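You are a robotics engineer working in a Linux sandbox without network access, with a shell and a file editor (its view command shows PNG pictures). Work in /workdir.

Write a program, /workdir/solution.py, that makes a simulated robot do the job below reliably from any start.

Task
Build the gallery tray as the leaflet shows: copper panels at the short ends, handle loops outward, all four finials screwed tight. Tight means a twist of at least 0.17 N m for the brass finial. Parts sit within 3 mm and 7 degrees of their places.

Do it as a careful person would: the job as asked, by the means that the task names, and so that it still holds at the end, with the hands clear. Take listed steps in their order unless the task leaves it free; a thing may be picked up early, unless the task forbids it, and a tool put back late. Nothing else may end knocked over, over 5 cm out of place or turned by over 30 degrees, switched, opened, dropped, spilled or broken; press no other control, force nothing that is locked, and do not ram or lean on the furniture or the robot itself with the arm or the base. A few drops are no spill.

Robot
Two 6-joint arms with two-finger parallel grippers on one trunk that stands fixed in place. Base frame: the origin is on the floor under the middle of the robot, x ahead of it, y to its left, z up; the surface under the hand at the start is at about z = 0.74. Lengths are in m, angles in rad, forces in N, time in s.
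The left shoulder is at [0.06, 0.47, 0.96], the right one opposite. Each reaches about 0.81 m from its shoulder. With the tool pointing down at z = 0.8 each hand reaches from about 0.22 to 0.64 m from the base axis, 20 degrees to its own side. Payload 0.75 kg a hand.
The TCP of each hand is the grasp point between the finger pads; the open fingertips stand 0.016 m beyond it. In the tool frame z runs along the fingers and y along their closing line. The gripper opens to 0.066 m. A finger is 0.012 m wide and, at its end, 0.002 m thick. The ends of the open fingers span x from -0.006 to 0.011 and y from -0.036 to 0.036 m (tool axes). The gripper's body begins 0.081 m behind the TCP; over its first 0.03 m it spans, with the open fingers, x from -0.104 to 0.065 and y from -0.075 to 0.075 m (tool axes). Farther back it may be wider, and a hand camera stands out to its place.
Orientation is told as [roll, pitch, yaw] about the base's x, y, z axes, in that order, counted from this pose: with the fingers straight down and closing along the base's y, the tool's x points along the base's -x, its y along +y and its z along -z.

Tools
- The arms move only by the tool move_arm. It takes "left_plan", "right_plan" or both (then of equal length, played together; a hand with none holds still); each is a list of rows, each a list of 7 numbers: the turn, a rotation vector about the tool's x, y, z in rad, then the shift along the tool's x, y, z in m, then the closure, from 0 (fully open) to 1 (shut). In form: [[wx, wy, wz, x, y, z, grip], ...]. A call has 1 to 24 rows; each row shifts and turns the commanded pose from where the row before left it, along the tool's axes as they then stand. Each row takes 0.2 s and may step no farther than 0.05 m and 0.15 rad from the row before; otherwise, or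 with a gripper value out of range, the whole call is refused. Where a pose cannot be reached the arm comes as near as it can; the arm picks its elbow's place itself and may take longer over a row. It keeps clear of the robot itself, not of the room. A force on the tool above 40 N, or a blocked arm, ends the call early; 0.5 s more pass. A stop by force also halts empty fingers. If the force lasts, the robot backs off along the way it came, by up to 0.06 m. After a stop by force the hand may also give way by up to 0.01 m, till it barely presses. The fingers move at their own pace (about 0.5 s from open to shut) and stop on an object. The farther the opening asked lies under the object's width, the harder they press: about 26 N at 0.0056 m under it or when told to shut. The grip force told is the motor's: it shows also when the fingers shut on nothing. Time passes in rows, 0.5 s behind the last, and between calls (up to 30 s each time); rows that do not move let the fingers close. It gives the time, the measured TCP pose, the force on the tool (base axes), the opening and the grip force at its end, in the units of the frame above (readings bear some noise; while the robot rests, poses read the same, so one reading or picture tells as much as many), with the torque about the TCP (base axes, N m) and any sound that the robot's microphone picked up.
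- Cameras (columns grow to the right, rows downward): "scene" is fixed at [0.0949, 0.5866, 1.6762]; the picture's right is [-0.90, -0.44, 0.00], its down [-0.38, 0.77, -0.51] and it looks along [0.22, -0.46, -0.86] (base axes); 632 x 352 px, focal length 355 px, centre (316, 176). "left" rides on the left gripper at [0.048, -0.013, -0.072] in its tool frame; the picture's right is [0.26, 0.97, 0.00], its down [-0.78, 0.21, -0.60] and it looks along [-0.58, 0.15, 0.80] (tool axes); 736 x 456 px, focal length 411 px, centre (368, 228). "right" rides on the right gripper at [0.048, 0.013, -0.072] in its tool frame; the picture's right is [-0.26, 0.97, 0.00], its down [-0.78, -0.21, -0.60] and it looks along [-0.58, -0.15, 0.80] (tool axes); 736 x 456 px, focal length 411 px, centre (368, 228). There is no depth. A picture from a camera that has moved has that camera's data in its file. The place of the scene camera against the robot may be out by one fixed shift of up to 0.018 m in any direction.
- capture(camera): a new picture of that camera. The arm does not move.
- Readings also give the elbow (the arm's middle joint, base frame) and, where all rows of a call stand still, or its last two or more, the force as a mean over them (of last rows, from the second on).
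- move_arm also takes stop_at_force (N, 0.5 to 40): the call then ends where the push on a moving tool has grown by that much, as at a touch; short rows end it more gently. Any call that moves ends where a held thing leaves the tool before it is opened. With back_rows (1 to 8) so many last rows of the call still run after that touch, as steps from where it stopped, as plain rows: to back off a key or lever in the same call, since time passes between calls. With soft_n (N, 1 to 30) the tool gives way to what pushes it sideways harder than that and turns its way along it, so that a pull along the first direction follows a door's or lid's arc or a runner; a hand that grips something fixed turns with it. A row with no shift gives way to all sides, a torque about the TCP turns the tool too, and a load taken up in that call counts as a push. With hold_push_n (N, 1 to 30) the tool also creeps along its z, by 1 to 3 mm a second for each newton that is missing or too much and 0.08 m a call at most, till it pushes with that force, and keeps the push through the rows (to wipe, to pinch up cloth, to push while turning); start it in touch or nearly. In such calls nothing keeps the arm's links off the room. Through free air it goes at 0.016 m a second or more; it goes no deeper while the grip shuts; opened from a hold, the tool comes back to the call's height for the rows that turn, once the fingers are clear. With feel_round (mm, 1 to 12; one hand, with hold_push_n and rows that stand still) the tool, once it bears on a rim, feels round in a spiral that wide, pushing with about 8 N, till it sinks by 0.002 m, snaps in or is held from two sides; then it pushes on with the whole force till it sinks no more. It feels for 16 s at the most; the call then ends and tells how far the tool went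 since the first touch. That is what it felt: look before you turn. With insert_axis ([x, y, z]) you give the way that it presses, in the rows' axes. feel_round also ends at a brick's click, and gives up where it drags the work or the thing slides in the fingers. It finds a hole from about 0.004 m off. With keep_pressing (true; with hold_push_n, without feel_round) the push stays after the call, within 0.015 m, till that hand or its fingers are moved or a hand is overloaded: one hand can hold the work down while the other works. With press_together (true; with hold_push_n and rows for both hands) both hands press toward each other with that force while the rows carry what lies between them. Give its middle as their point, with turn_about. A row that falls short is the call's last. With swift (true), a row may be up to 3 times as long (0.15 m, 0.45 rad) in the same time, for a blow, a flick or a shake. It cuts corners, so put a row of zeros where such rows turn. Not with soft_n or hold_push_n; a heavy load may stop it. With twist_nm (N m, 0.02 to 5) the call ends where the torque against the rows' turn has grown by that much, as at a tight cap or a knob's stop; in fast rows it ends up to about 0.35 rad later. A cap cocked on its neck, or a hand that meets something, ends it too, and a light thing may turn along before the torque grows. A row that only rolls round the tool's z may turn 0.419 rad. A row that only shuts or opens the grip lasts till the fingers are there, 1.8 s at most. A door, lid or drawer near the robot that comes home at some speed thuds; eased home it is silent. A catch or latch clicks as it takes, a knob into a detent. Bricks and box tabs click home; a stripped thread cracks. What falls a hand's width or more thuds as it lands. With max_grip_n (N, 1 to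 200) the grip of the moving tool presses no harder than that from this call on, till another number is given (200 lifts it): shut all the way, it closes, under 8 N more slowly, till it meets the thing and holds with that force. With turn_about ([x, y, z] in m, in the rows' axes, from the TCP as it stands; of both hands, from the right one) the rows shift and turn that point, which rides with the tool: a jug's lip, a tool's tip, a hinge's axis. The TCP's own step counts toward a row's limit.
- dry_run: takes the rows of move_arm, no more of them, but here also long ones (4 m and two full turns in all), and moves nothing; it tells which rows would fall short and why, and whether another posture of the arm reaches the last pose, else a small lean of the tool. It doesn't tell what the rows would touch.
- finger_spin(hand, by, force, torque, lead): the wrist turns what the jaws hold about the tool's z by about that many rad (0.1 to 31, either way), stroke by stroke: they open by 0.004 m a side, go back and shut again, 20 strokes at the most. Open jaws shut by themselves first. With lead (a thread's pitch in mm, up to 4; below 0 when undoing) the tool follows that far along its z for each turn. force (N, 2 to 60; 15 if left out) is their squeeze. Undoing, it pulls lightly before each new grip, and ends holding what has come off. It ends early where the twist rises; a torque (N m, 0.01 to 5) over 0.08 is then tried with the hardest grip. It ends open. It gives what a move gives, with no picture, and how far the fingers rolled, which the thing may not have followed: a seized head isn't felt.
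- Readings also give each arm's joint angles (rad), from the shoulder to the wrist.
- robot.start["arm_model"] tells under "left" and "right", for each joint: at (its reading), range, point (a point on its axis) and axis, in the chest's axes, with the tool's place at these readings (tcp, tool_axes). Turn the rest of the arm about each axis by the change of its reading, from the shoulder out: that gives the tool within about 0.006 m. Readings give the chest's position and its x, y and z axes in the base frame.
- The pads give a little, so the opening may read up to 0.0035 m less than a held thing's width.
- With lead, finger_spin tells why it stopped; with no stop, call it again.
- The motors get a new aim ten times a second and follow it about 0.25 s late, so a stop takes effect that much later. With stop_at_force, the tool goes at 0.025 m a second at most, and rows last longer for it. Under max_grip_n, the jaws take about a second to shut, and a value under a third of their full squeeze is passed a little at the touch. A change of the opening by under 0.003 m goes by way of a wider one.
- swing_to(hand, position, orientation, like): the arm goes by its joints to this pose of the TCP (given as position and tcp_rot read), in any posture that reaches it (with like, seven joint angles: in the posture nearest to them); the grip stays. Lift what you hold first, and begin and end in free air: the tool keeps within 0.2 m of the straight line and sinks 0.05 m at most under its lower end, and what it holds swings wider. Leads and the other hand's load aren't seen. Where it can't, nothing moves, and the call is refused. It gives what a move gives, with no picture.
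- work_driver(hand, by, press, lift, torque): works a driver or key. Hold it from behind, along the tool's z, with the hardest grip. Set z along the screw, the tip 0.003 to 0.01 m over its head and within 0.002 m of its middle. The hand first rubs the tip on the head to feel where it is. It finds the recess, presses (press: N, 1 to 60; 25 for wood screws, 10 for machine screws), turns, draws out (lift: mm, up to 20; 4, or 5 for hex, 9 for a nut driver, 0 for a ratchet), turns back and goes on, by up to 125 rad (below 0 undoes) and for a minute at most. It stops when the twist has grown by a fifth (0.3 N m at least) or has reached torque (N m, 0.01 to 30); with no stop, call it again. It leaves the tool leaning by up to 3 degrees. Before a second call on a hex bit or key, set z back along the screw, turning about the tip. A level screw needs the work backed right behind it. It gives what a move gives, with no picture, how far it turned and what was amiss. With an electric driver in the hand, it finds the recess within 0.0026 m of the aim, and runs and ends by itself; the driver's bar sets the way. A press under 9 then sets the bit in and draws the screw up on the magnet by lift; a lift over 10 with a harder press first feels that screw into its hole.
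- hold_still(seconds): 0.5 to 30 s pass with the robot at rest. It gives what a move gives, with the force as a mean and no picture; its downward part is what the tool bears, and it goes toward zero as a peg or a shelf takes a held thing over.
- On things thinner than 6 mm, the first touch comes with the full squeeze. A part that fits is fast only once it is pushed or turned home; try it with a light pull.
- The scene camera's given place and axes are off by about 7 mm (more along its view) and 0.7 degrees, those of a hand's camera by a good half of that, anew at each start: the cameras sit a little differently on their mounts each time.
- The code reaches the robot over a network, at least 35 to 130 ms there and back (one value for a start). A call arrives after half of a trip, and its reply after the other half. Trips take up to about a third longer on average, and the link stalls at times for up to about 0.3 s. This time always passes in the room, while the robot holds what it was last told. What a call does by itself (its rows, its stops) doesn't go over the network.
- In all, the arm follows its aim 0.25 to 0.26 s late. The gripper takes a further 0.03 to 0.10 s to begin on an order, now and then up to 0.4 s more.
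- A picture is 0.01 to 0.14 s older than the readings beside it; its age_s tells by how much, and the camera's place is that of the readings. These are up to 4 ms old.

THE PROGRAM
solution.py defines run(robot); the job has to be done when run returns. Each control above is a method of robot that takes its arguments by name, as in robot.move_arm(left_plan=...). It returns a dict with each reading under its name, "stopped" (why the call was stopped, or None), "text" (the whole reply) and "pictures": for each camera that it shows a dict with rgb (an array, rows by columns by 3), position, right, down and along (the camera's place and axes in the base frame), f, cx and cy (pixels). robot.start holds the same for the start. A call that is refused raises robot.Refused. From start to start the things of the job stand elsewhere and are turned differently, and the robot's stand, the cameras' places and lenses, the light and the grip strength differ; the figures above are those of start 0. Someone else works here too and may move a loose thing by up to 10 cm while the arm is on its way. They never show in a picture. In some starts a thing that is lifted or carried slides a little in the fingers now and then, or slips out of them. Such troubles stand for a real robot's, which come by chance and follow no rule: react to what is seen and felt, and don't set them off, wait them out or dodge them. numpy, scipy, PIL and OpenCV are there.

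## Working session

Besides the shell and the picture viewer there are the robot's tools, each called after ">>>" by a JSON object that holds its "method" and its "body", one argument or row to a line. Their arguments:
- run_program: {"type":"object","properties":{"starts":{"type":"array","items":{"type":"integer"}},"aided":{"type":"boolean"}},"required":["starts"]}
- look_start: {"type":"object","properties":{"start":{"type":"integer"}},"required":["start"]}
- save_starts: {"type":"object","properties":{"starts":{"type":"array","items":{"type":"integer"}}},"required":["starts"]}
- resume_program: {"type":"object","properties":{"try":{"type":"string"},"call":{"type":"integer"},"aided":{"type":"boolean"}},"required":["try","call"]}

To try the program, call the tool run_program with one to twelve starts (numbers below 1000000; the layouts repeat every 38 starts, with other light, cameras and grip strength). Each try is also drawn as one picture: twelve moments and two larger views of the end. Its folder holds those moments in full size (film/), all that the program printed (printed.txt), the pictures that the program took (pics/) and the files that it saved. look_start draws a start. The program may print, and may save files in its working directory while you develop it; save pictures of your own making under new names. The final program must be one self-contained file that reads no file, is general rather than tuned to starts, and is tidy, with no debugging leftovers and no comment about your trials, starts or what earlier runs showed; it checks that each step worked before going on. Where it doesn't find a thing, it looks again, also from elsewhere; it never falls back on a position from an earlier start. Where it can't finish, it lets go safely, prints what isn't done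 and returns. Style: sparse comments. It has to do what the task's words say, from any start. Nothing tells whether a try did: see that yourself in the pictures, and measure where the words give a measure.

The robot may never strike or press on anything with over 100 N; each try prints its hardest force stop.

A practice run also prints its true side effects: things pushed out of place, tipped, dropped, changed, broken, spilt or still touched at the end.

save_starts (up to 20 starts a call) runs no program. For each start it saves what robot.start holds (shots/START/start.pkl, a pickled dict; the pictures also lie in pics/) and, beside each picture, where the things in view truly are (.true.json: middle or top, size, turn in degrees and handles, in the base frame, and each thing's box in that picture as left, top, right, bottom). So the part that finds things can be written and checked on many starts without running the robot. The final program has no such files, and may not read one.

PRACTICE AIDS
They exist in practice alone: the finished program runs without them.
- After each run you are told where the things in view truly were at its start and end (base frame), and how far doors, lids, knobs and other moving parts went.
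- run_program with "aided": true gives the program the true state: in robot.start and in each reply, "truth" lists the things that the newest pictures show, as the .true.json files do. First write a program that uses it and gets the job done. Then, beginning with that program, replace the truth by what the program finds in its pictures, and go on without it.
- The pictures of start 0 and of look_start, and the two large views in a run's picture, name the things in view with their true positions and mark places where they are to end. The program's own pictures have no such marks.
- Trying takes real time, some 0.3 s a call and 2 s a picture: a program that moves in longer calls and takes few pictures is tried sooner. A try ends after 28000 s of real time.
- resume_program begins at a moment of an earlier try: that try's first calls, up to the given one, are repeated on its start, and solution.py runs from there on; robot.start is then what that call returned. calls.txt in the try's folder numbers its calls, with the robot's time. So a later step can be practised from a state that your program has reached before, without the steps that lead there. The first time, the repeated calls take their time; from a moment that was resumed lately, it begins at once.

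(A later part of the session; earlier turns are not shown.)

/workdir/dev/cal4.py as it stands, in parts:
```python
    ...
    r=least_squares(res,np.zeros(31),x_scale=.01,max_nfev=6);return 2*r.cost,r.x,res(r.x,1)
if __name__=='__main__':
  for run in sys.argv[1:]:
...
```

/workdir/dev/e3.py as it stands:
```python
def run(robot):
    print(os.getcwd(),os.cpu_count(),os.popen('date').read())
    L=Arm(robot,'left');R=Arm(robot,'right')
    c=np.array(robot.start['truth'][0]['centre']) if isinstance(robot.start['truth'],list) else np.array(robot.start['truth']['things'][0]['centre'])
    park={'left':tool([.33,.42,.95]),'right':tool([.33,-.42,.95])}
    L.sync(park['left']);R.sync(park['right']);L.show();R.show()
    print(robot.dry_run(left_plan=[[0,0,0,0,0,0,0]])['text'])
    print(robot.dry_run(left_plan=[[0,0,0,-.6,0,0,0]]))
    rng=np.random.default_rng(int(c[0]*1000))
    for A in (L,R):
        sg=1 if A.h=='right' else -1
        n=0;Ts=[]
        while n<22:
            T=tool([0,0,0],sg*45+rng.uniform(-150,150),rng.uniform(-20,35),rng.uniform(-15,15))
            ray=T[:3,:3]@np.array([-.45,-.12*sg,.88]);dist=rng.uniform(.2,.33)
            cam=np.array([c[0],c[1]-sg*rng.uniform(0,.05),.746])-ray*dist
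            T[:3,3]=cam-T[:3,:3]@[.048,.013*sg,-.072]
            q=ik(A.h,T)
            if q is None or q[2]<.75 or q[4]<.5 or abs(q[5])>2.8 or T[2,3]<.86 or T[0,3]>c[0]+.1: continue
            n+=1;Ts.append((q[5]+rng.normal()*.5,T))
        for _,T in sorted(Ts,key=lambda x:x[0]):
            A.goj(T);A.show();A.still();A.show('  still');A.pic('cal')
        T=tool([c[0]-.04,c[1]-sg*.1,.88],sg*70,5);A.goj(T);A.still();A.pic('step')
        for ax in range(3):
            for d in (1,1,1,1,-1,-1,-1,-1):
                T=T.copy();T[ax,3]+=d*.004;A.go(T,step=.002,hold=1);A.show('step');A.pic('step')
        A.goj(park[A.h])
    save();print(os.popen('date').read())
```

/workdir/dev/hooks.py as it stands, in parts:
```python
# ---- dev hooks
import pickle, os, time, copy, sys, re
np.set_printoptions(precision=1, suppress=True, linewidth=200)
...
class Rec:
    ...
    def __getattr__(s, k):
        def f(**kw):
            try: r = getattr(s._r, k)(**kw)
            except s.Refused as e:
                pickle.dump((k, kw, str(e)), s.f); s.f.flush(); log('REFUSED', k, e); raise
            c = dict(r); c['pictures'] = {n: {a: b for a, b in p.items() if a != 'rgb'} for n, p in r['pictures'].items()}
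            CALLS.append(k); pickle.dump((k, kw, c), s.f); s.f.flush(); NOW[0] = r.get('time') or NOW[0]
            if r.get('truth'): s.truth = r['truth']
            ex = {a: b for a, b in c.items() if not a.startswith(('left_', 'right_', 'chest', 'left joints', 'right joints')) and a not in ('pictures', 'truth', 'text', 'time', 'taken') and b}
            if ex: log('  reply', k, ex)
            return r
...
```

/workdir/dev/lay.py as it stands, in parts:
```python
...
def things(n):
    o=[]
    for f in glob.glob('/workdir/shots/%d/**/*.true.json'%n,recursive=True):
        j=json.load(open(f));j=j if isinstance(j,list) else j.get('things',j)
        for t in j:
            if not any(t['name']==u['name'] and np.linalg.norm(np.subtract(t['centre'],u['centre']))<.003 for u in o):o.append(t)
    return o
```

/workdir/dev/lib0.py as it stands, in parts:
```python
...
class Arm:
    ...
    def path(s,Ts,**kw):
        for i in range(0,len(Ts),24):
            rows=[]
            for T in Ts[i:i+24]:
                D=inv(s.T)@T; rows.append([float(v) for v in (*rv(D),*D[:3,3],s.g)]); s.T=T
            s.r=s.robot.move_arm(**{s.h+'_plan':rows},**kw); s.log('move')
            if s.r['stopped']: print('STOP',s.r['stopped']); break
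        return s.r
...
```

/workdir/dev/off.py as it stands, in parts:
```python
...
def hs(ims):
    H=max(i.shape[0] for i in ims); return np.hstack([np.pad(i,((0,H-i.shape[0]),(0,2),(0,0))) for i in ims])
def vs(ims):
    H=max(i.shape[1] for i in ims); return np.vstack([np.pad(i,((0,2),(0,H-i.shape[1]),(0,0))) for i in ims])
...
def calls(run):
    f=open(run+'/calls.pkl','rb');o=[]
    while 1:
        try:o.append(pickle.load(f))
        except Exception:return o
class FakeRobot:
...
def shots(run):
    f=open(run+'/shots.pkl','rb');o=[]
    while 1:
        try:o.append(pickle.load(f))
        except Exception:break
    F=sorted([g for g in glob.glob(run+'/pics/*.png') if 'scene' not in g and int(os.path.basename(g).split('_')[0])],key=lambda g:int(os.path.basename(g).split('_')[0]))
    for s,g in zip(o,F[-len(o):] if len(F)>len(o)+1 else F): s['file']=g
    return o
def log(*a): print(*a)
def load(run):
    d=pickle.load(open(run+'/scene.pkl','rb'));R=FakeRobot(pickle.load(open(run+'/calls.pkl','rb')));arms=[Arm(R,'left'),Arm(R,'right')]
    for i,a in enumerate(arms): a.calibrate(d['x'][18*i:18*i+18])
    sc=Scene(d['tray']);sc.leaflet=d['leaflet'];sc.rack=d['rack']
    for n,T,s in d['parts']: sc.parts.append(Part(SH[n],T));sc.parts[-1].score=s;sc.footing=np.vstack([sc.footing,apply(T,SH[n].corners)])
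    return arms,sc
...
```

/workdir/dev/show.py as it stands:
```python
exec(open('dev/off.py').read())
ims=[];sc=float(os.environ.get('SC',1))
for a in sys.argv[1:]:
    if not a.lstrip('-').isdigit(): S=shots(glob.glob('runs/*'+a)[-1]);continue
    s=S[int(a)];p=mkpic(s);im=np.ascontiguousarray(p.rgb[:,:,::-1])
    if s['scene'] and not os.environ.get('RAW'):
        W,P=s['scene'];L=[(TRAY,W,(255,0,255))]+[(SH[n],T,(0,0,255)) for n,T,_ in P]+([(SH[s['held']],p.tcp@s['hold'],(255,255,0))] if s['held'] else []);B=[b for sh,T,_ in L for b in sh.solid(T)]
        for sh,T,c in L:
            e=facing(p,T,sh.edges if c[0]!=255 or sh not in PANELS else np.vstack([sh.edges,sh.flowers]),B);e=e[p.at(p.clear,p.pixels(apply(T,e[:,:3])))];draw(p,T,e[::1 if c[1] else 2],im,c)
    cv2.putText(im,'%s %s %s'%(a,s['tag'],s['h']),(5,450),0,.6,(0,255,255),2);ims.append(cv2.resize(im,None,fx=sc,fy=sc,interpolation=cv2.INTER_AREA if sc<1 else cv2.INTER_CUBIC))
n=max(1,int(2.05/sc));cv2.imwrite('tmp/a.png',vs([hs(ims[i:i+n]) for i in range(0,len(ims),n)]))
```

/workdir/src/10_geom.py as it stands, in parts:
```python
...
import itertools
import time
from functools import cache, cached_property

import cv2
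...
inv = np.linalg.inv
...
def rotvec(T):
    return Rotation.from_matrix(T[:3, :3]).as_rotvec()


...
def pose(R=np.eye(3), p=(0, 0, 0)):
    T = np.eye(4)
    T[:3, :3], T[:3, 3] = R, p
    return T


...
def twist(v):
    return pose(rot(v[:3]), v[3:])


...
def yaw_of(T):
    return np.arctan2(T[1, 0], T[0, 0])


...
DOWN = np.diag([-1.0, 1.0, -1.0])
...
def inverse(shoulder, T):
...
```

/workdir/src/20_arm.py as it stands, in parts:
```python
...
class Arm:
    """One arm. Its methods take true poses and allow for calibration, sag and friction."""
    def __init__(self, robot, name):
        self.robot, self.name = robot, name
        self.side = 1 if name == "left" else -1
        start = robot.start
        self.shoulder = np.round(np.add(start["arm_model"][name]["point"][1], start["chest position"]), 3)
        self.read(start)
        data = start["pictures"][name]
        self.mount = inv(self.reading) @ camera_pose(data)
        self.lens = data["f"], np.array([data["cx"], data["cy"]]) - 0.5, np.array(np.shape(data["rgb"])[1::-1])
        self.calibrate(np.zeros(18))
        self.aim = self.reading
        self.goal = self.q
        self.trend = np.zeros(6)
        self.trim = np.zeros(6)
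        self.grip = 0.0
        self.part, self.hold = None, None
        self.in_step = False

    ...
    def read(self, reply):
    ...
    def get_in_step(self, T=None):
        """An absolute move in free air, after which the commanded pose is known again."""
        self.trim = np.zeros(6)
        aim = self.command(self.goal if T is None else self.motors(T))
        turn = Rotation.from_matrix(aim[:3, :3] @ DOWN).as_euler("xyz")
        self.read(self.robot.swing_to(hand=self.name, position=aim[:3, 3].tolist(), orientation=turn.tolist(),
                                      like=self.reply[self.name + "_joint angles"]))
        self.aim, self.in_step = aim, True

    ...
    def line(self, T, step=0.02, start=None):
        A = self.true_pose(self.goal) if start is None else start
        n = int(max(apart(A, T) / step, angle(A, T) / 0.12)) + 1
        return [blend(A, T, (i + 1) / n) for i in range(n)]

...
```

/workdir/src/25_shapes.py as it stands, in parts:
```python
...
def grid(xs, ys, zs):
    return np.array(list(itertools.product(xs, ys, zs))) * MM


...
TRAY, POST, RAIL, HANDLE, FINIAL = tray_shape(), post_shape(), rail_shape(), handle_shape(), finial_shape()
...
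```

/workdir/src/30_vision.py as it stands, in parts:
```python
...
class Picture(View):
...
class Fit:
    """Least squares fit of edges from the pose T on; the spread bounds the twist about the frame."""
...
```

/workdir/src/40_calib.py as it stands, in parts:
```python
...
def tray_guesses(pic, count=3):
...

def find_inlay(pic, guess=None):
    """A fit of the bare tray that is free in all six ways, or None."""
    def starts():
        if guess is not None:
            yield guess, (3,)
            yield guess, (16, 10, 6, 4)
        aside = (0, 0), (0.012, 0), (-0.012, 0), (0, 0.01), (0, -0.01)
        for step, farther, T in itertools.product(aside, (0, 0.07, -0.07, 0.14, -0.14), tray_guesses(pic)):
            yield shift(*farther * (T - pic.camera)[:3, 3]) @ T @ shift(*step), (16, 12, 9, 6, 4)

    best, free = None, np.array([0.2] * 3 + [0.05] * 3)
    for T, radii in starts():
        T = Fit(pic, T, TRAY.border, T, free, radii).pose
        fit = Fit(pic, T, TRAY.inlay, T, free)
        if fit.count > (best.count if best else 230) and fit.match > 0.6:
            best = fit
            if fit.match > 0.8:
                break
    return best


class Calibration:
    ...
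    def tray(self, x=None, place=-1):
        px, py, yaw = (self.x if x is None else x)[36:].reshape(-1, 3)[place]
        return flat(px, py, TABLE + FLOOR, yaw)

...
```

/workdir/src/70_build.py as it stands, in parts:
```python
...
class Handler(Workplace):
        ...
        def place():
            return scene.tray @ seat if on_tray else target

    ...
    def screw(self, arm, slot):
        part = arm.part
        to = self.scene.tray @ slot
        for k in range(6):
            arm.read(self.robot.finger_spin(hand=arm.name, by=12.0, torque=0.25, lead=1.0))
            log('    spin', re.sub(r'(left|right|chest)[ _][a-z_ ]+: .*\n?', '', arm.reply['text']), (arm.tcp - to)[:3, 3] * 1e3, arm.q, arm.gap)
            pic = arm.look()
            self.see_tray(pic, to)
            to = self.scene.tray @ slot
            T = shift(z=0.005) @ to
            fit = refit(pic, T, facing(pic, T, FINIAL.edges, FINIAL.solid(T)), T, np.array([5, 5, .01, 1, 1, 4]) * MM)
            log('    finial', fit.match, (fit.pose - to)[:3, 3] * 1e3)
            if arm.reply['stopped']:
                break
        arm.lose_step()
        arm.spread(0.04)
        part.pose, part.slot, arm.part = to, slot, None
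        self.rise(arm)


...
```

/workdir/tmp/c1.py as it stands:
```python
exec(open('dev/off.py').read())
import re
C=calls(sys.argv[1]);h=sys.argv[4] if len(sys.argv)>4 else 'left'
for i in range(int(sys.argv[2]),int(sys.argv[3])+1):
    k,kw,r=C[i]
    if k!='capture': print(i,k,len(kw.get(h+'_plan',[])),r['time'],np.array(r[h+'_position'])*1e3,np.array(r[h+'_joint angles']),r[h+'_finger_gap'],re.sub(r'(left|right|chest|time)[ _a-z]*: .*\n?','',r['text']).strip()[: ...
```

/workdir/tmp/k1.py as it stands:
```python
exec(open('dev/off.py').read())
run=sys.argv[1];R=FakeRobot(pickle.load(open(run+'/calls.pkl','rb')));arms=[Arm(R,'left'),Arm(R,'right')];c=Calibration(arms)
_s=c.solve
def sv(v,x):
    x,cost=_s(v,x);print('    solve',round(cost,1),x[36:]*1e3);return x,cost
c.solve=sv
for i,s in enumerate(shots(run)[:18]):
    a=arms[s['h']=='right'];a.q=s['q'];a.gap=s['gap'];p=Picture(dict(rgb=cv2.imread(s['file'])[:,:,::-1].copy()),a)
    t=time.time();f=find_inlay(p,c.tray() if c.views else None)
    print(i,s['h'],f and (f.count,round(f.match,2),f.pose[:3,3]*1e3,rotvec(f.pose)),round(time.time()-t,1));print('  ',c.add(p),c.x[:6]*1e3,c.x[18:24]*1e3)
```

```bash
cd /workdir; export OMP_NUM_THREADS=1; python3 - <<'E'
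import re
s=open('src/40_calib.py').read()
a=s.index('def find_inlay');b=s.index('    best, free = None')
s=s[:a]+'''def find_inlay(pic, guess=None):
    """A fit of the bare tray that is free in all six ways, or None. The wrist may be far from its readings."""
    def starts():
        if guess is not None:
            yield guess, (3,)
            yield guess, (16, 10, 6, 4)
        other = copy(pic)
        for error in sorted(grid(*[range(-180, 181, 60)] * 2, [0]), key=norm):
            other.q = pic.q + np.r_[0, 0, 0, error]
            other.place()
            for T in tray_guesses(other):
                yield pic.camera @ other.to_camera @ T, (16, 12, 9, 6, 4)

'''+s[b:]
open('src/40_calib.py','w').write(s)
s=open('src/10_geom.py').read().replace('import time\n','import time\nfrom copy import copy\n');open('src/10_geom.py','w').write(s)
s=open('dev/hooks.py').read().replace('time, copy, sys','time, sys').replace("'time', 'taken')","'time', 'taken', 'stops so far')");open('dev/hooks.py','w').write(s)
E
python3 tmp/k1.py runs/015_start20 | tail -22; cat > tmp/k2.py <<'E'
exec(open('dev/off.py').read())
rng=np.random.default_rng(1);ok=n=0;t=time.time()
for run in sorted(glob.glob('runs/01[1345]_*')):
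  if not os.path.exists(run+'/shots.pkl'): continue
  S=shots(run)
  if len(S)<10 or 'file' not in S[0]: continue
  R=FakeRobot(pickle.load(open(run+'/calls.pkl','rb')));arms=[Arm(R,'left'),Arm(R,'right')]
  for s in (S[0],S[9]):
    r=[]
    for k in range(3):
        a=arms[s['h']=='right'];e=rng.normal(size=6)*[.015,.008,.015,.045,.045,.045];a.q=s['q']+e;a.gap=s['gap'];p=Picture(dict(rgb=cv2.imread(s['file'])[:,:,::-1].copy()),a)
        f=find_inlay(p);r.append(f and round(f.match,2))
    print(run[5:],s['h'],r,end='; ')
print(time.time()-t)
E
python3 tmp/k2.py
```

```text
    solve 30.9 [ 416.27    3.15 1510.05]
   True [  0.     0.68  -2.03 -30.9  -46.72   1.68] [0. 0. 0. 0. 0. 0.]
9 right (487, 0.89, array([405.43,   8.68, 761.7 ]), array([ 0.06, -0.02,  1.5 ])) 0.3
    solve 33.7 [ 411.98   -1.8  1500.89]
   True [ -9.18   0.71  -2.04 -30.9  -46.72   1.65] [  9.42   4.11   2.25 -69.5    5.4   39.83]
10 right (388, 0.85, array([412.14,  -2.01, 749.64]), array([0. , 0. , 1.5])) 0.0
    solve 34.3 [ 412.44   -1.81 1502.  ]
   True [ -8.08   0.71  -2.04 -30.9  -46.72   1.64] [  5.37   0.75   3.89 -63.91   5.98  31.71]
11 right (315, 0.96, array([412.6 ,  -1.87, 749.74]), array([-0. , -0. ,  1.5])) 0.0
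    solve 34.9 [ 412.18   -1.95 1501.45]
   True [ -8.64   0.71  -2.04 -30.9  -46.72   1.64] [  6.07  -0.62   4.3  -63.94   6.41  33.13]
12 right (442, 0.8, array([412.3 ,  -2.29, 749.63]), array([0. , 0. , 1.5])) 0.0
    solve 36.3 [ 413.15   -1.19 1503.43]
   True [ -6.65   0.71  -2.04 -30.9  -46.72   1.64] [  6.12   1.3    0.99 -63.8    7.38  30.88]
13 right (438, 0.93, array([413.23,  -1.52, 750.18]), array([-0. , -0. ,  1.5])) 0.0
    solve 37.9 [ 413.23   -1.29 1503.64]
   True [ -6.45   0.72  -2.04 -30.9  -46.72   1.63] [  5.16   1.27   1.2  -63.07   5.69  29.5 ]
14 right (428, 0.78, array([413.1 ,  -1.09, 749.71]), array([-0. , -0. ,  1.5])) 8.1
    solve 39.3 [ 413.09   -1.25 1503.34]
   True [ -6.74   0.71  -2.04 -30.9  -46.72   1.64] [  5.04   3.07  -0.14 -63.15   5.99  29.86]
15 right None 8.5
   False [ -6.74   0.71  -2.04 -30.9  -46.72   1.64] [  5.04   3.07  -0.14 -63.15   5.99  29.86]Traceback (most recent call last):
  File "/workdir/tmp/k2.py", line 5, in <module>
    S=shots(run)
  File "<string>", line 50, in shots
TypeError: list indices must be integers or slices, not str
```

```bash
cd /workdir; export OMP_NUM_THREADS=1; python3 - <<'E'
s=open('src/40_calib.py').read()
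s=s.replace('''    for T, radii in starts():
''','''    for tries, (T, radii) in enumerate(starts()):
''').replace('''            best = fit
            if fit.match > 0.8:
                break
''','''            best = fit
        if best and best.match > 0.8 - 0.005 * tries:
            break
''').replace('range(-180, 181, 60)','range(-140, 141, 70)')
open('src/40_calib.py','w').write(s)
E
sed -i "s/01\[1345\]/01[145]/; s/  S=shots(run)/  try: S=shots(run)\n  except Exception: continue/" tmp/k2.py; python3 tmp/k2.py
```

```text
014_start0 left [0.91, 0.91, 0.91]; 014_start0 right [0.87, 0.87, 0.87]; 014_start13 left [0.87, 0.87, 0.87]; 014_start13 right [0.82, 0.82, 0.82]; 014_start15 left [0.92, 0.92, 0.92]; 014_start15 right [None, None, None]; 015_start0 left [0.91, 0.91, 0.91]; 015_start0 right [0.89, 0.89, 0.89]; 015_start13 left [0.87, 0.87, 0.87]; 015_start13 right [0.82, 0.82, 0.82]; 015_start15 left [0.93, 0.93, 0.93]; 015_start15 right [None, None, None]; 015_start20 left [0.85, 0.84, 0.85]; 015_start20 right [0.89, 0.89, 0.89]; 015_start28 left [0.83, 0.83, 0.83]; 015_start28 right [0.88, 0.88, 0.88]; 015_start29 left [0.97, 0.97, 0.97]; 015_start29 right [0.88, 0.88, 0.88]; 43.316670417785645
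```

```bash
cd /workdir; export OMP_NUM_THREADS=1; rm -f tmp/a.png; SC=1 python3 dev/show.py 015_start15 9 72 015_start0 85 90; grep -v "ease" runs/015_start15/log.txt | awk -F'[][ ]' '$2>=207 && $2<=281' | cut -c1-150
```

```text
[207 340s p68]     tray 348 0.909 [-0.   0.  -0.8  0.2  0.1  1. ] [0.9 0.9 1.1 0.1 0.1 0.2]
[207 340s p68]     part 102 0.81 0.92 [ 0.  -0.   2.8 -0.5  0.3 -0.2]
[207 340s p68] MOVE post 3.51 left [605.5 241.4 760. ] [471.7 -63.5 751. ] 45 -7 
[209 345s p69]     part 99 0.739 0.92 [-0.   0.   1.6 -0.2  0.3 -0.2]
[213 350s p70]     part 84 0.737 0.92 [-0.   0.   6.5  0.7 -0.1  0.1]
[215 353s p70]     at grasp [-11.   -1.7   7.5  -2.3   3.1  -3.1]
[217 355s p70]     gap 19.4 [-10.9  -2.8   5.6   0.4   2.9  -0. ]
[220 359s p71]     load 55 0.5 [ -5.6  -3.  -12.8  -0.3   0.1   0.3] [5.6 6.6 5.7 0.1 0.1 0.2]
[220 359s p71]     tray 164 0.788 [ 0.2 -0.4  0.4  0.3 -0.6  0.5] [0.9 1.  2.5 0.5 0.1 0.2]
[222 363s p72]     tray 413 0.713 [-0.   0.  -0.1 -0.5  0.4  0.4] [0.9 0.8 0.6 0.1 0.1 0.1]
[226 368s p73]     load 74 0.655 [ 11.4 155.9   6.    0.5   0.1  -0.3] [5.7 5.6 6.4 0.1 0.1 0.2]
[226 368s p73]     tray 7 0.7 [ 0.   0.  -0.  -0.   0.1 -0. ] [ 1.   1.  15.   2.5  0.3  0.5]
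[228 371s p73]     probe 0.834 [ 1.  -1.5] [-3.7  4.8  7.7]
[229 375s p73]     probe 0.244 [ 0.3 -3.5] [ 4.  -4.1  1.5]
[230 378s p73]     probe -0.0796 [ 0.5 -4.3] [ 5.8 -7.2  0.4]
[234 381s p74]     load 34 0.567 [ 5.5  6.2 -6.3 -0.   0.2  0.5] [ 6.4 10.6  6.7  0.1  0.1  0.3]
[234 381s p74]     tray 3 0.5 [ 0.  0.  0.  0. -0.  0.] [ 1.   1.  15.   2.5  0.4  0.5]
[236 384s p74]     probe 0.514 [ 1.8 -0.7] [-1.8  2.9  6.8]
[237 387s p74]     probe -0.195 [ 0.4 -4.3] [ 3.5 -4.1  3.6]
[238 390s p74]     probe -0.196 [ 0.6 -4.4] [ 3.3 -3.8  2. ]
[242 393s p75]     load 36 0.59 [ 1.  -1.8 -3.1 -0.1  0.1  0.1] [ 6.4 10.7  6.7  0.1  0.1  0.3]
[242 393s p75]     tray 4 0.571 [ 0.  0.  0.  0. -0. -0.] [ 1.   1.  15.   2.5  0.4  0.5]
[244 396s p75]     probe 0.479 [ 0.9 -0.9] [-0.5  1.3  6.1]
[245 399s p75]     probe -0.309 [ 0.1 -4.3] [ 3.9 -4.6  1.8]
[246 402s p75]     probe -0.162 [-0.3 -3.7] [ 6.  -5.5  1.1]
[247 403s p75] TROUBLE the post does not go in
[249 406s p76]     load 37 0.597 [-1.6  5.8  3.6  0.1 -0.  -0.2] [ 5.5 11.1  5.9  0.1  0.1  0.3]
[249 406s p76]     tray 125 0.833 [-0.  -0.   0.6 -1.9  0.5  0.1] [1.  0.9 2.1 1.3 0.7 0.4]
[250 411s p76]     seated 2.44 [3.9 0.7] [-5.3  1.1  5.8]
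[254 416s p77]     tray 161 0.759 [ 0.1  0.4  0.5  2.5 -0.3  0.4] [0.9 0.9 1.  0.2 0.2 0.3]
[254 416s p77]     part 125 0.933 0.92 [  0.   -0.  -11.6   4.1   3.5   0. ]
[254 416s p77] MOVE post 3.51 left [605.7 240.9 759.9] [472.1 -63.2 750.5] 45 -7 
[256 419s p78]     part 101 0.754 0.92 [ 0.  -0.  -0.8  4.6  3.5 -0.2]
[260 424s p79]     part 91 0.722 0.92 [-0.   0.   0.2  0.2  0.2  0.3]
[262 427s p79]     at grasp [-7.1 -2.7  1.3  0.1  3.2 -0.4]
[263 428s p79]     gap 19.4 [-6.8 -4.   6.   0.2  3.2  0.1]
[266 433s p80]     load 69 0.627 [  3.6 140.6  -3.1  -1.3   0.5   1. ] [5.6 6.6 6.1 0.2 0.1 0.2]
[266 433s p80]     tray 167 0.788 [ 0.3 -0.4 -1.9 -0.1 -0.1  0.6] [0.9 1.  2.3 0.5 0.1 0.2]
[268 436s p81]     tray 456 0.763 [-0.1  0.2  0.9 -0.5  0.3  0.5] [0.9 0.8 0.6 0.  0.1 0.1]
[272 442s p82]     load 69 0.611 [  7.7  -6.7 -10.2   0.5   0.2  -1.7] [5.4 6.8 5.4 0.1 0.1 0.2]
[272 442s p82]     tray 5 0.625 [ 0.   0.  -0.1 -0.   0.4 -0. ] [ 1.   1.  15.   2.5  0.4  0.5]
[274 445s p82]     probe -0.974 [3.6 0.9] [-9.3 11.9  9.5]
[275 448s p82]     probe -0.591 [ 3.3 -1.1] [ 3.  -3.3  2.4]
[276 451s p82]     probe -11.5 [ 2.  -0.2] [ 4.9 -3.4 -2.6]
[277 454s p82]     seated 0.371 [ 1.8 -0. ] [-5.8  7.4  3.4]
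[281 459s p83]     tray 233 0.708 [ 0.2 -0.4 -1.7  0.6 -0.1  1.1] [0.9 0.9 1.5 0.2 0.1 0.2]
[281 459s p83]     part 84 0.672 0.92 [ 0.   0.  -1.5  0.   0.1 -0.4]
[281 459s p83] MOVE brass panel 0.165 left [477.5 343.7 771.4] [353.4  10.7 751.1] 0 0 
```

View /workdir/tmp/a.png

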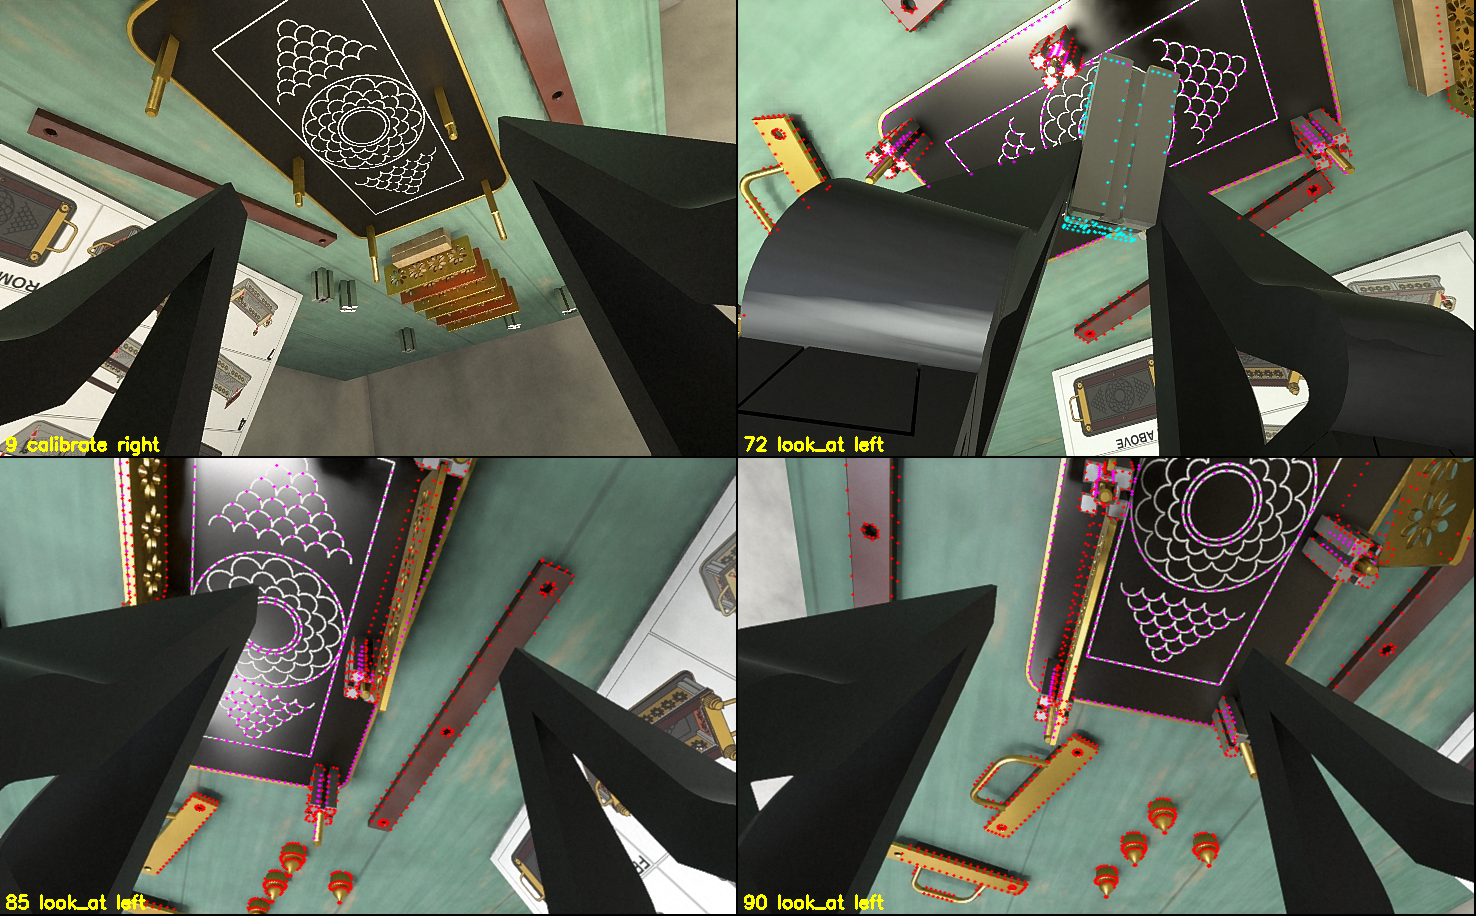

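```bash
cd /workdir; export OMP_NUM_THREADS=1; grep "ease" runs/015_start15/log.txt | awk -F'[][ ]' '($2>=207 && $2<=228) || ($2>=256 && $2<=274)' | cut -c1-150; python3 tmp/c1.py runs/015_start15 213 217 | cut -c1-110; cat > tmp/k3.py <<'E'
exec(open('dev/off.py').read())
run='runs/015_start15';S=shots(run);s=S[9]
R=FakeRobot(pickle.load(open(run+'/calls.pkl','rb')));a=Arm(R,'right');a.q=s['q'];a.gap=s['gap'];p=Picture(dict(rgb=cv2.imread(s['file'])[:,:,::-1].copy()),a)
arms,sc=load(run);print(arms[1].offsets*1e3,sc.tray[:3,3],yaw_of(sc.tray))
for T in tray_guesses(p): print(T[:3,3],yaw_of(T))
b=arms[1];b.q=s['q'];b.gap=s['gap'];p=Picture(dict(rgb=cv2.imread(s['file'])[:,:,::-1].copy()),b)
for T in tray_guesses(p): print(T[:3,3],yaw_of(T))
f=Fit(p,sc.tray,TRAY.inlay,sc.tray,np.array([0.2] * 3 + [0.05] * 3));print(f.count,f.match)
E
python3 tmp/k3.py; head -1 runs/015_start15/log.txt
```

```text
[211 349s p69]     ease [ 0.8 -0.6  4.4] [-0.2 -3.7 -8.2  3.9  9.3 -2. ] [ 2.3 -5.3 -3.  -3.5  4.   0.8]
[212 350s p69]     ease [ 1.3 -1.1  4.7] [-0.2 -4.5 -5.4 -3.1  5.6  1.9] [ 2.3 -3.7 -1.1 -2.5  2.1  0.1]
[214 351s p70]     ease [0.6 0.4 0.5] [ 1.9  0.7 -0.7 -5.6  1.1  4. ] [ 1.7 -3.9 -0.8 -0.5  1.7 -1.3]
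[224 367s p72]     ease [0.1 0.3 0.5] [-1.1 -6.1  9.4  3.4 -8.2  1.2] [ 2.  -1.8 -4.1 -1.7  4.6 -1.7]
[225 368s p72]     ease [-0.6  1.1 -2.4] [-0.7 -3.3 12.2  2.4 -6.8  3.9] [ 2.3 -0.6 -8.4 -2.6  6.9 -3.1]
[227 370s p73]     ease [-1.2 -0.1 -2.4] [ 0.2  5.9 -2.6 -4.   6.4 12.2] [ 2.2 -2.7 -7.5 -1.2  4.7 -7.3]
[258 423s p78]     ease [0.6 2.3 3.3] [ 3.6 -5.8 -2.5  8.4  7.1 -3.1] [ 4.   0.7 -9.8  3.7  3.5 -9.7]
[259 424s p78]     ease [-0.8  2.6 -0.4] [ 3.5 -2.3  3.5  6.7  3.3 -4.7] [  2.8   1.5 -11.    1.4   2.4  -8. ]
[261 426s p79]     ease [ 0.7  2.6 -0.1] [ 3.5 -0.5 -1.1  6.7  0.6 -8.9] [  1.6   1.7 -10.6  -0.9   2.2  -4.9]
[270 441s p81]     ease [ 1.  -0.6 -2.4] [-0.6  6.1 -3.7 -0.9 -5.8  6.4] [ 1.8 -0.4 -9.3 -0.6  4.2 -7.1]
[271 442s p81]     ease [-0.5  0.3 -2.2] [-0.2  0.7  7.1 -6.8 -5.1 13.2] [  1.8  -0.7 -11.8   1.8   6.  -11.8]
[273 443s p82]     ease [-0.4  2.7 -4. ] [ 5.4  6.4  0.1 -3.3 13.6 -5.2] [ -0.1  -2.9 -11.8   2.9   1.2 -10. ]
214 move_arm 1 351.5 [613.1 249.4 808.7] [ 0.14  0.92  0.    1.18  0.99  1.01 -1.85] 0.0355 left joints allow 
215 move_arm 5 353.2 [615.7 250.2 787.5] [ 0.14  0.96  0.    1.17  1.01  0.98 -1.89] 0.0355 left joints allow 
216 move_arm 1 354.0 [615.6 250.1 783.8] [ 0.14  0.97  0.    1.17  1.01  0.97 -1.9 ] 0.0355 left joints allow 
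217 move_arm 1 355.1 [615.6 249.9 783.4] [ 0.14  0.97  0.    1.17  1.01  0.97 -1.9 ] 0.0194 left joints allow 
[ -6.17  -2.42   1.07  28.52  -5.54 -19.06] [0.42 0.07 0.75] 1.4784138464391094
[0.49 0.27 0.75] 1.5707963267948968
[0.49 0.27 0.75] 1.4660765716752369
[0.53 0.29 0.75] 0.0
[0.5  0.29 0.75] 1.5707963267948968
[0.5  0.29 0.75] 1.4660765716752369
[0.54 0.31 0.75] 0.0
474 0.8926553672316384
[43 75s p19] calibrated 18 37.7 [ 420.9   66.6 1478.4] [-14.   -4.6   3.4  53.    2.  -55.5] [ -6.2  -2.4   1.1  28.5  -5.5 -19.1]
```

```bash
cd /workdir; export OMP_NUM_THREADS=1; cat > tmp/m1.py <<'E'
exec(open('dev/off.py').read())
def series(run):
    C=calls(run);R=FakeRobot(C[0]);arms={n:Arm(R,n) for n in('left','right')};aim={n:a.reading for n,a in arms.items()};out={'left':[],'right':[]}
    for i,(k,kw,r) in enumerate(C[1:],1):
        if isinstance(r,str): continue
        if k=='swing_to':
            n=kw['hand'];aim[n]=pose(Rotation.from_euler('xyz',kw['orientation']).as_matrix()@DOWN,kw['position']);arms[n].read(r);continue
        if k=='finger_spin': aim[kw['hand']]=None
        if k!='move_arm': continue
        n='left' if 'left_plan' in kw else 'right';a=arms[n];q0=a.q;a.read(r)
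        if r['stopped']: aim[n]=None
        if aim[n] is None: continue
        Q=[inverse(a.shoulder,aim[n])]
        for row in kw[n+'_plan']: aim[n]=aim[n]@twist(np.array(row[:6]));Q.append(inverse(a.shoulder,aim[n]))
        out[n].append(dict(i=i,Q=np.array(Q),q0=q0,q=a.q,f=a.force,tq=np.array(r[n+'_torque']),T=a.reading,aim=aim[n],ja=np.array(r[n+'_joint angles'])))
    return out
if __name__=='__main__':
  ims=[]
  for run in ['runs/015_start0','runs/015_start13','runs/015_start15','runs/015_start28']:
    D=series(run)['left'];row=[]
    for j in range(6):
        im=np.full((240,250,3),255,np.uint8);cv2.line(im,(0,120),(250,120),(200,)*3);cv2.line(im,(125,0),(125,240),(200,)*3)
        for g in(-20,-10,10,20): cv2.line(im,(0,120+4*g),(250,120+4*g),(235,)*3)
        for d in D:
            dq=(d['Q'][-1][j]-d['q0'][j])*1e3;e=(d['q'][j]-d['Q'][-1][j])*1e3
            x=np.clip(dq,-30,30)*3+np.sign(dq)*np.log(max(1,abs(dq)/30))*8
            cv2.circle(im,(int(125+x),int(120-4*e)),1,(0,0,255) if abs(d['q'][j]-d['q0'][j])<4e-4 else (255,0,0),-1)
        cv2.putText(im,'%s j%d'%(run[9:],j),(2,12),0,.4,(0,0,0));row.append(im)
    ims.append(hs(row))
  cv2.imwrite('tmp/a.png',vs(ims))
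E
rm -f tmp/a.png; python3 tmp/m1.py
```

```text
(no output)
```

View /workdir/tmp/a.png

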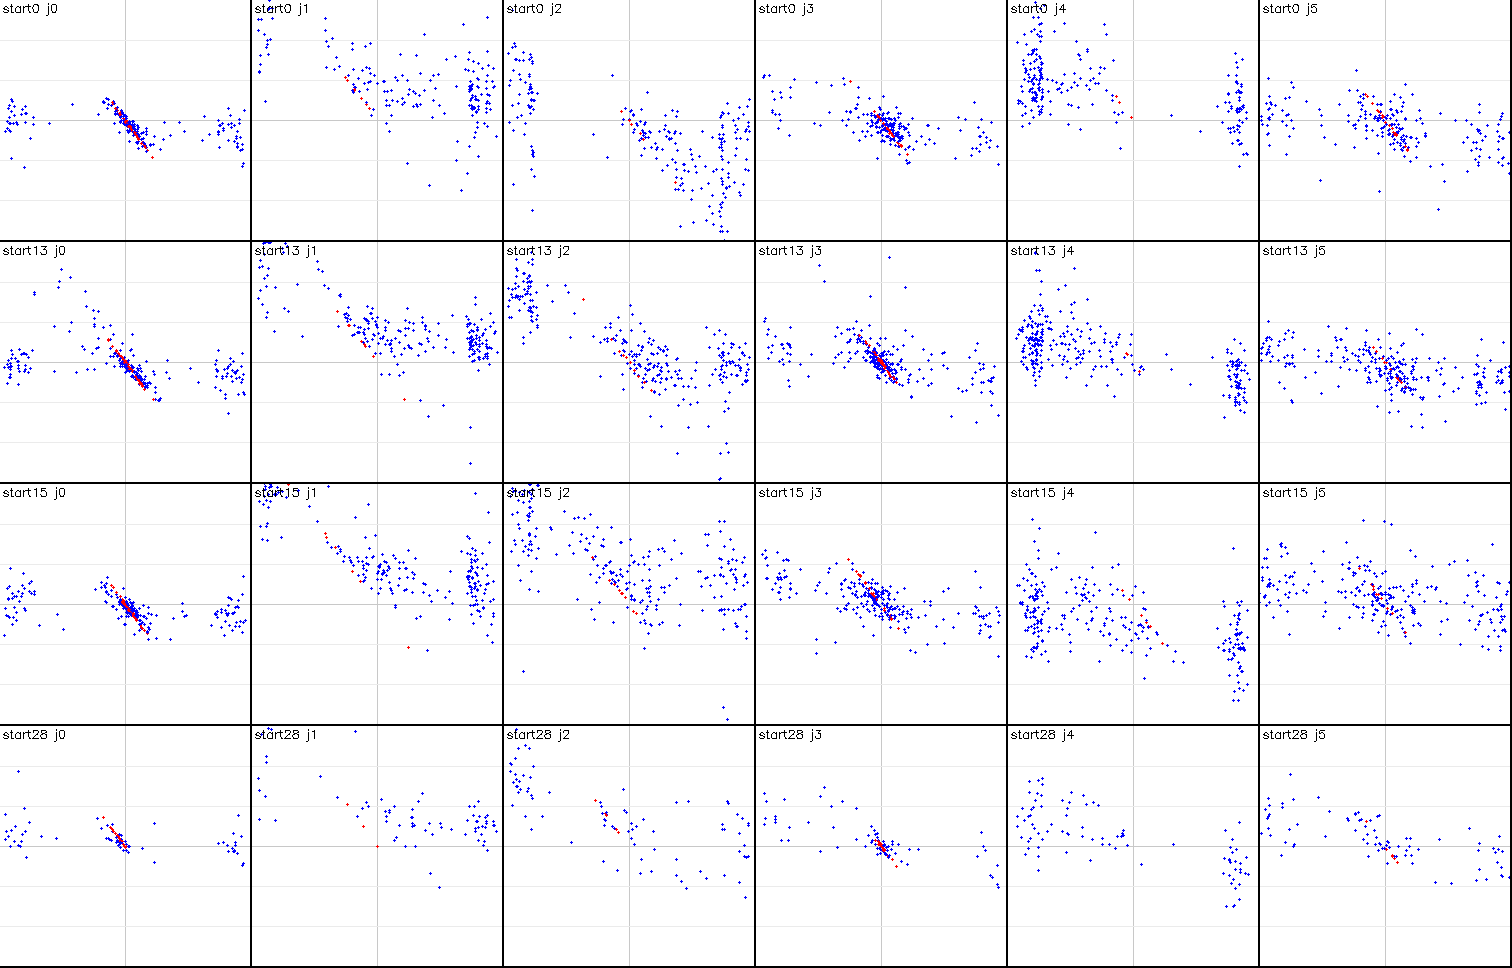

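```bash
cd /workdir; export OMP_NUM_THREADS=1; cat > tmp/m2.py <<'E'
__name__='x';exec(open('tmp/m1.py').read())
np.set_printoptions(precision=1)
D=series('runs/015_start15')['left']
for d in D:
    if 255<=d['i']<=277 or 96<=d['i']<=113: print(d['i'],len(d['Q'])-1,'dcmd',np.round((d['Q'][-1]-d['Q'][0])*1e3).astype(int),'err',(d['q']-d['Q'][-1])*1e3,'xyz',(d['T']-d['aim'])[:3,3]*1e3,'rot',rotvec(d['T']@inv(d['aim']))*1e3)
E
python3 tmp/m2.py
```

```text
97 1 dcmd [-30  95 -98   0 -12 -25] err [-2.7  4.3 17.7  0.1  2.2  1.6] xyz [-6.8 -2.7 -6.3] rot [-5.4 23.4 -4.4]
98 3 dcmd [   0   92   56    0 -134    0] err [-0.7 -0.1  7.5 -3.2 -2.1  2.5] xyz [-2.2 -1.3 -1.7] rot [-3.4  4.5 -1. ]
99 1 dcmd [  0  20   3   1 -23  -1] err [-1.4  3.5  4.9 -1.2 -2.   1.5] xyz [-1.9 -1.2 -2.5] rot [-2.3  6.  -2. ]
101 1 dcmd [  0  13   0   0 -14  -7] err [-1.5  3.7  5.5  3.3 -0.8 -1. ] xyz [-2.6 -0.7 -2.8] rot [ 0.5  8.8 -2.7]
102 5 dcmd [  0  57   7  -2 -66   1] err [-2.3  4.   0.8  5.1  2.6 -1.4] xyz [-1.5 -0.6 -1.9] rot [ 1.7  8.  -4.6]
103 1 dcmd [0 0 0 0 0 0] err [-1.3  5.8  3.6  2.9 -3.5  1.4] xyz [-1.8 -0.5 -3.2] rot [ 0.8  6.2 -4.6]
104 9 dcmd [   1 -234  -91    1  288   -1] err [-2.2 38.4  3.5  5.2  0.7 -7. ] xyz [ -4.   -0.9 -17. ] rot [-5.4 42.9  2.3]
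105 11 dcmd [ -830   245  -372     5   148 -1176] err [-3.1  9.  19.8 -0.5 -7.6  2. ] xyz [ -5.2   1.6 -10. ] rot [11.7 17.5 -4.6]
107 2 dcmd [  36  118 -213    8   90   34] err [ -1.8   3.4  32.7  -2.3 -13.6  -6.3] xyz [ -6.3   2.4 -11.3] rot [10.5 20.4  5.7]
108 2 dcmd [  0  16  34   0 -39   0] err [-1.8  6.5 12.2 -2.8 -6.1 -3.4] xyz [-3.2  0.3 -6.9] rot [ 4.6 12.2  2.7]
109 1 dcmd [  0   9   7   1 -16   1] err [-1.3  8.3  7.8 -2.9 -5.3 -3.4] xyz [-2.4  0.1 -6.6] rot [ 3.6 10.7  3.2]
111 1 dcmd [ 0  4  5 -2 -9  2] err [-1.4  6.7  8.5 -1.2 -5.3 -4.5] xyz [-2.3  0.3 -5.9] rot [4.5 9.1 3.7]
112 5 dcmd [  0  19  16   0 -33   1] err [-0.9  2.9 13.1 -1.7 -6.8 -2.8] xyz [-2.9  1.  -5.2] rot [3.7 8.7 2.9]
113 10 dcmd [   0   90   38    0 -127   -1] err [-1.  10.7 -1.7 -2.6  7.6  2.1] xyz [-2.9  0.6 -5.2] rot [ 6.9 15.3 -2.2]
255 2 dcmd [ 165   26   44 -169 -114  169] err [ 1.7  3.4 17.4 12.9 -7.4 -8.1] xyz [-2.2  4.2 -7.8] rot [15.7 11.6  8.8]
257 6 dcmd [ 108   34  169 -705 -220  460] err [-4.5  6.7  8.7 13.3 -1.6  1.7] xyz [-3.8 -0.5 -8.5] rot [15.  11.1 -9.4]
258 3 dcmd [  0  83  14 -42 -61  86] err [-2.1  3.8  9.8  6.8  2.   7.1] xyz [-4.3 -0.1 -6.1] rot [  8.2   8.6 -11.4]
259 1 dcmd [ -1  19  -2 -11 -12  16] err [-1.   5.2 16.9  7.9  0.6  4.5] xyz [-6.1  1.  -9.2] rot [10.5 17.9 -8.2]
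261 1 dcmd [-2 13 -9 -7 -7 10] err [ 0.3  6.3 19.  10.2 -1.  -1.4] xyz [ -6.4   2.2 -10.9] rot [12.7 24.1 -2.9]
262 5 dcmd [ -1  50 -15 -23 -24  41] err [ 0.5 12.3 14.   4.  -2.9  4.7] xyz [ -5.6   1.7 -12.1] rot [ 8.9 20.3 -2.6]
263 1 dcmd [0 0 0 0 0 0] err [ 0.2 13.6 13.4  2.1 -2.9 10.7] xyz [ -5.6   1.4 -12.5] rot [ 8.3 16.9 -5.9]
264 9 dcmd [   1 -214  -15   91  128 -183] err [ -3.2  34.2  35.3  -3.  -12.8  14.8] xyz [ -8.1  -0.1 -31.5] rot [11.5 50.  -2.4]
265 6 dcmd [-313 -144  289  -70 -147   63] err [-4.  41.8  5.4  8.4 -5.7  3.2] xyz [ -4.    1.  -26.2] rot [28.1 32.8 -5.6]
267 11 dcmd [ -394  -192  -114   930   410 -1721] err [  1.9  38.2  22.   -1.9 -11.5   9.1] xyz [ -1.7   2.9 -25.2] rot [35.4 32.9 -6.2]
269 12 dcmd [  161   492  -349 -1000  -491  1499] err [-2.3 22.9  9.7 12.3  0.2  2.3] xyz [ -3.6   2.3 -20.5] rot [29.8 15.7 -7.3]
270 2 dcmd [  0  20  20 -19 -15  30] err [-2.6 13.8  9.5  5.  -6.3 10.8] xyz [ -2.5   1.2 -13.4] rot [17.5  2.5 -5. ]
271 1 dcmd [ 0  9  4 -9 -5 13] err [-2.5 10.6 19.1 -1.2 -7.7 19.9] xyz [ -3.6   1.9 -14.1] rot [16.5  2.8 -6.7]
273 1 dcmd [ -6   7  -1   6 -15   6] err [ 4.  16.6 14.5 -0.7  9.2  6.1] xyz [ -3.3   4.8 -16.4] rot [19.8 24.5 -6.7]
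274 5 dcmd [ -2  22   2 -19 -18  31] err [  6.6   2.6   7.4   2.6   8.7 -10.2] xyz [ 0.3  4.3 -4.9] rot [ 9.2 19.3  4.1]
275 12 dcmd [  0 -27   0   0   1   0] err [ 3.  29.8  9.7 -7.8 -1.8 11.9] xyz [ -1.8   3.7 -22.5] rot [19.2 24.1  0.7]
276 12 dcmd [ 0  0  0  0 -1  0] err [ 2.4 49.2  0.5  3.8  4.3  8.9] xyz [ -3.3   4.5 -33.4] rot [34.6 30.8 -7.5]
277 10 dcmd [  0 141 -38 -73 -42 106] err [ 1.6 12.1 18.9 10.8  3.7  2.2] xyz [ -5.    5.7 -16.3] rot [27.1 17.8 -7.4]
```

```bash
cd /workdir; export OMP_NUM_THREADS=1; cat dev/lay.py tmp/p1.py; ls shots | wc -l; python3 - <<'E'
exec(open('dev/lay.py').read())
from collections import Counter
for n in (0,1,2,29):
    T=things(n);print(n,Counter(t['name'] for t in T))
for t in things(29): print({k:v for k,v in t.items() if k not in('box',)})
E
```

```text
import json,glob,numpy as np,cv2
def things(n):
    o=[]
    for f in glob.glob('/workdir/shots/%d/**/*.true.json'%n,recursive=True):
        j=json.load(open(f));j=j if isinstance(j,list) else j.get('things',j)
        for t in j:
            if not any(t['name']==u['name'] and np.linalg.norm(np.subtract(t['centre'],u['centre']))<.003 for u in o):o.append(t)
    return o
exec(open('dev/off.py').read())
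arms,sc=load(sys.argv[1]);b=Builder.__new__(Builder);b.arms,b.scene=arms,sc
for sh in SLOTS:
    for k in range(12):
        if not sc.loose(sh): break
        t=time.time();m=b.plan(sh);G=GRIPS[sh];j=[g is m.grasp for g in G.poses].index(True)
        print(sh.name,round(m.cost,1),m.arm.name,m.part.middle,m.to[:3,3],G.tilts[j],round(m.grasp[0,3]*1e3),'RELAY'*(m.slot is None),round(time.time()-t,1));m.part.pose,m.part.slot=m.to,m.slot
38
0 Counter({'grooved post': 6, 'brass panel': 4, 'copper panel': 2, 'wooden rail': 2, 'oblong tray': 1, 'loop handle': 1})
1 Counter({'grooved post': 6, 'brass panel': 4, 'copper panel': 2, 'wooden rail': 2, 'oblong tray': 1, 'loop handle': 1})
2 Counter({'grooved post': 5, 'brass panel': 4, 'copper panel': 2, 'wooden rail': 2, 'loop handle': 2, 'oblong tray': 1})
29 Counter({'grooved post': 6, 'brass panel': 4, 'copper panel': 2, 'wooden rail': 2, 'oblong tray': 1, 'loop handle': 1})
{'name': 'oblong tray', 'centre': [0.418, 0.103, 0.777], 'size': [0.294, 0.169, 0.075], 'yaw': -91.0, 'tilt': 0, 'foot_top_z': [0.74, 0.815]}
{'name': 'grooved post', 'centre': [0.306, 0.388, 0.76], 'size': [0.02, 0.02, 0.04], 'yaw': 137.0, 'tilt': 0, 'foot_top_z': [0.74, 0.78]}
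{'name': 'grooved post', 'centre': [0.297, 0.306, 0.76], 'size': [0.02, 0.02, 0.04], 'yaw': 171.0, 'tilt': 0, 'foot_top_z': [0.74, 0.78]}
{'name': 'grooved post', 'centre': [0.339, 0.336, 0.76], 'size': [0.02, 0.02, 0.04], 'yaw': 152.0, 'tilt': 0, 'foot_top_z': [0.74, 0.78]}
{'name': 'grooved post', 'centre': [0.403, 0.587, 0.76], 'size': [0.02, 0.02, 0.04], 'yaw': 5.0, 'tilt': 0, 'foot_top_z': [0.74, 0.78]}
{'name': 'grooved post', 'centre': [0.59, 0.314, 0.76], 'size': [0.02, 0.02, 0.04], 'yaw': 128.0, 'tilt': 0, 'foot_top_z': [0.74, 0.78]}
{'name': 'grooved post', 'centre': [0.328, 0.547, 0.76], 'size': [0.02, 0.02, 0.04], 'yaw': -174.0, 'tilt': 0, 'foot_top_z': [0.74, 0.78]}
{'name': 'brass panel', 'centre': [0.523, 0.527, 0.772], 'size': [0.112, 0.003, 0.039], 'yaw': -7.0, 'tilt': 0, 'foot_top_z': [0.752, 0.791]}
{'name': 'brass panel', 'centre': [0.514, 0.455, 0.772], 'size': [0.112, 0.003, 0.039], 'yaw': -7.0, 'tilt': 0, 'foot_top_z': [0.752, 0.791]}
{'name': 'brass panel', 'centre': [0.51, 0.42, 0.772], 'size': [0.112, 0.003, 0.039], 'yaw': -7.0, 'tilt': 0, 'foot_top_z': [0.752, 0.791]}
{'name': 'brass panel', 'centre': [0.501, 0.348, 0.772], 'size': [0.112, 0.003, 0.039], 'yaw': -7.0, 'tilt': 0, 'foot_top_z': [0.752, 0.791]}
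{'name': 'copper panel', 'centre': [0.519, 0.491, 0.772], 'size': [0.112, 0.003, 0.039], 'yaw': -7.0, 'tilt': 0, 'foot_top_z': [0.752, 0.791]}
{'name': 'copper panel', 'centre': [0.506, 0.384, 0.772], 'size': [0.112, 0.003, 0.039], 'yaw': -7.0, 'tilt': 0, 'foot_top_z': [0.752, 0.791]}
{'name': 'wooden rail', 'centre': [0.271, 0.132, 0.744], 'size': [0.274, 0.022, 0.009], 'yaw': -93.0, 'tilt': 0, 'foot_top_z': [0.74, 0.749]}
{'name': 'wooden rail', 'centre': [0.568, 0.023, 0.744], 'size': [0.274, 0.022, 0.009], 'yaw': -91.0, 'tilt': 0, 'foot_top_z': [0.74, 0.749]}
{'name': 'loop handle', 'centre': [0.324, -0.141, 0.752], 'size': [0.063, 0.149, 0.023], 'yaw': 170.0, 'tilt': 0, 'foot_top_z': [0.74, 0.763]}
```

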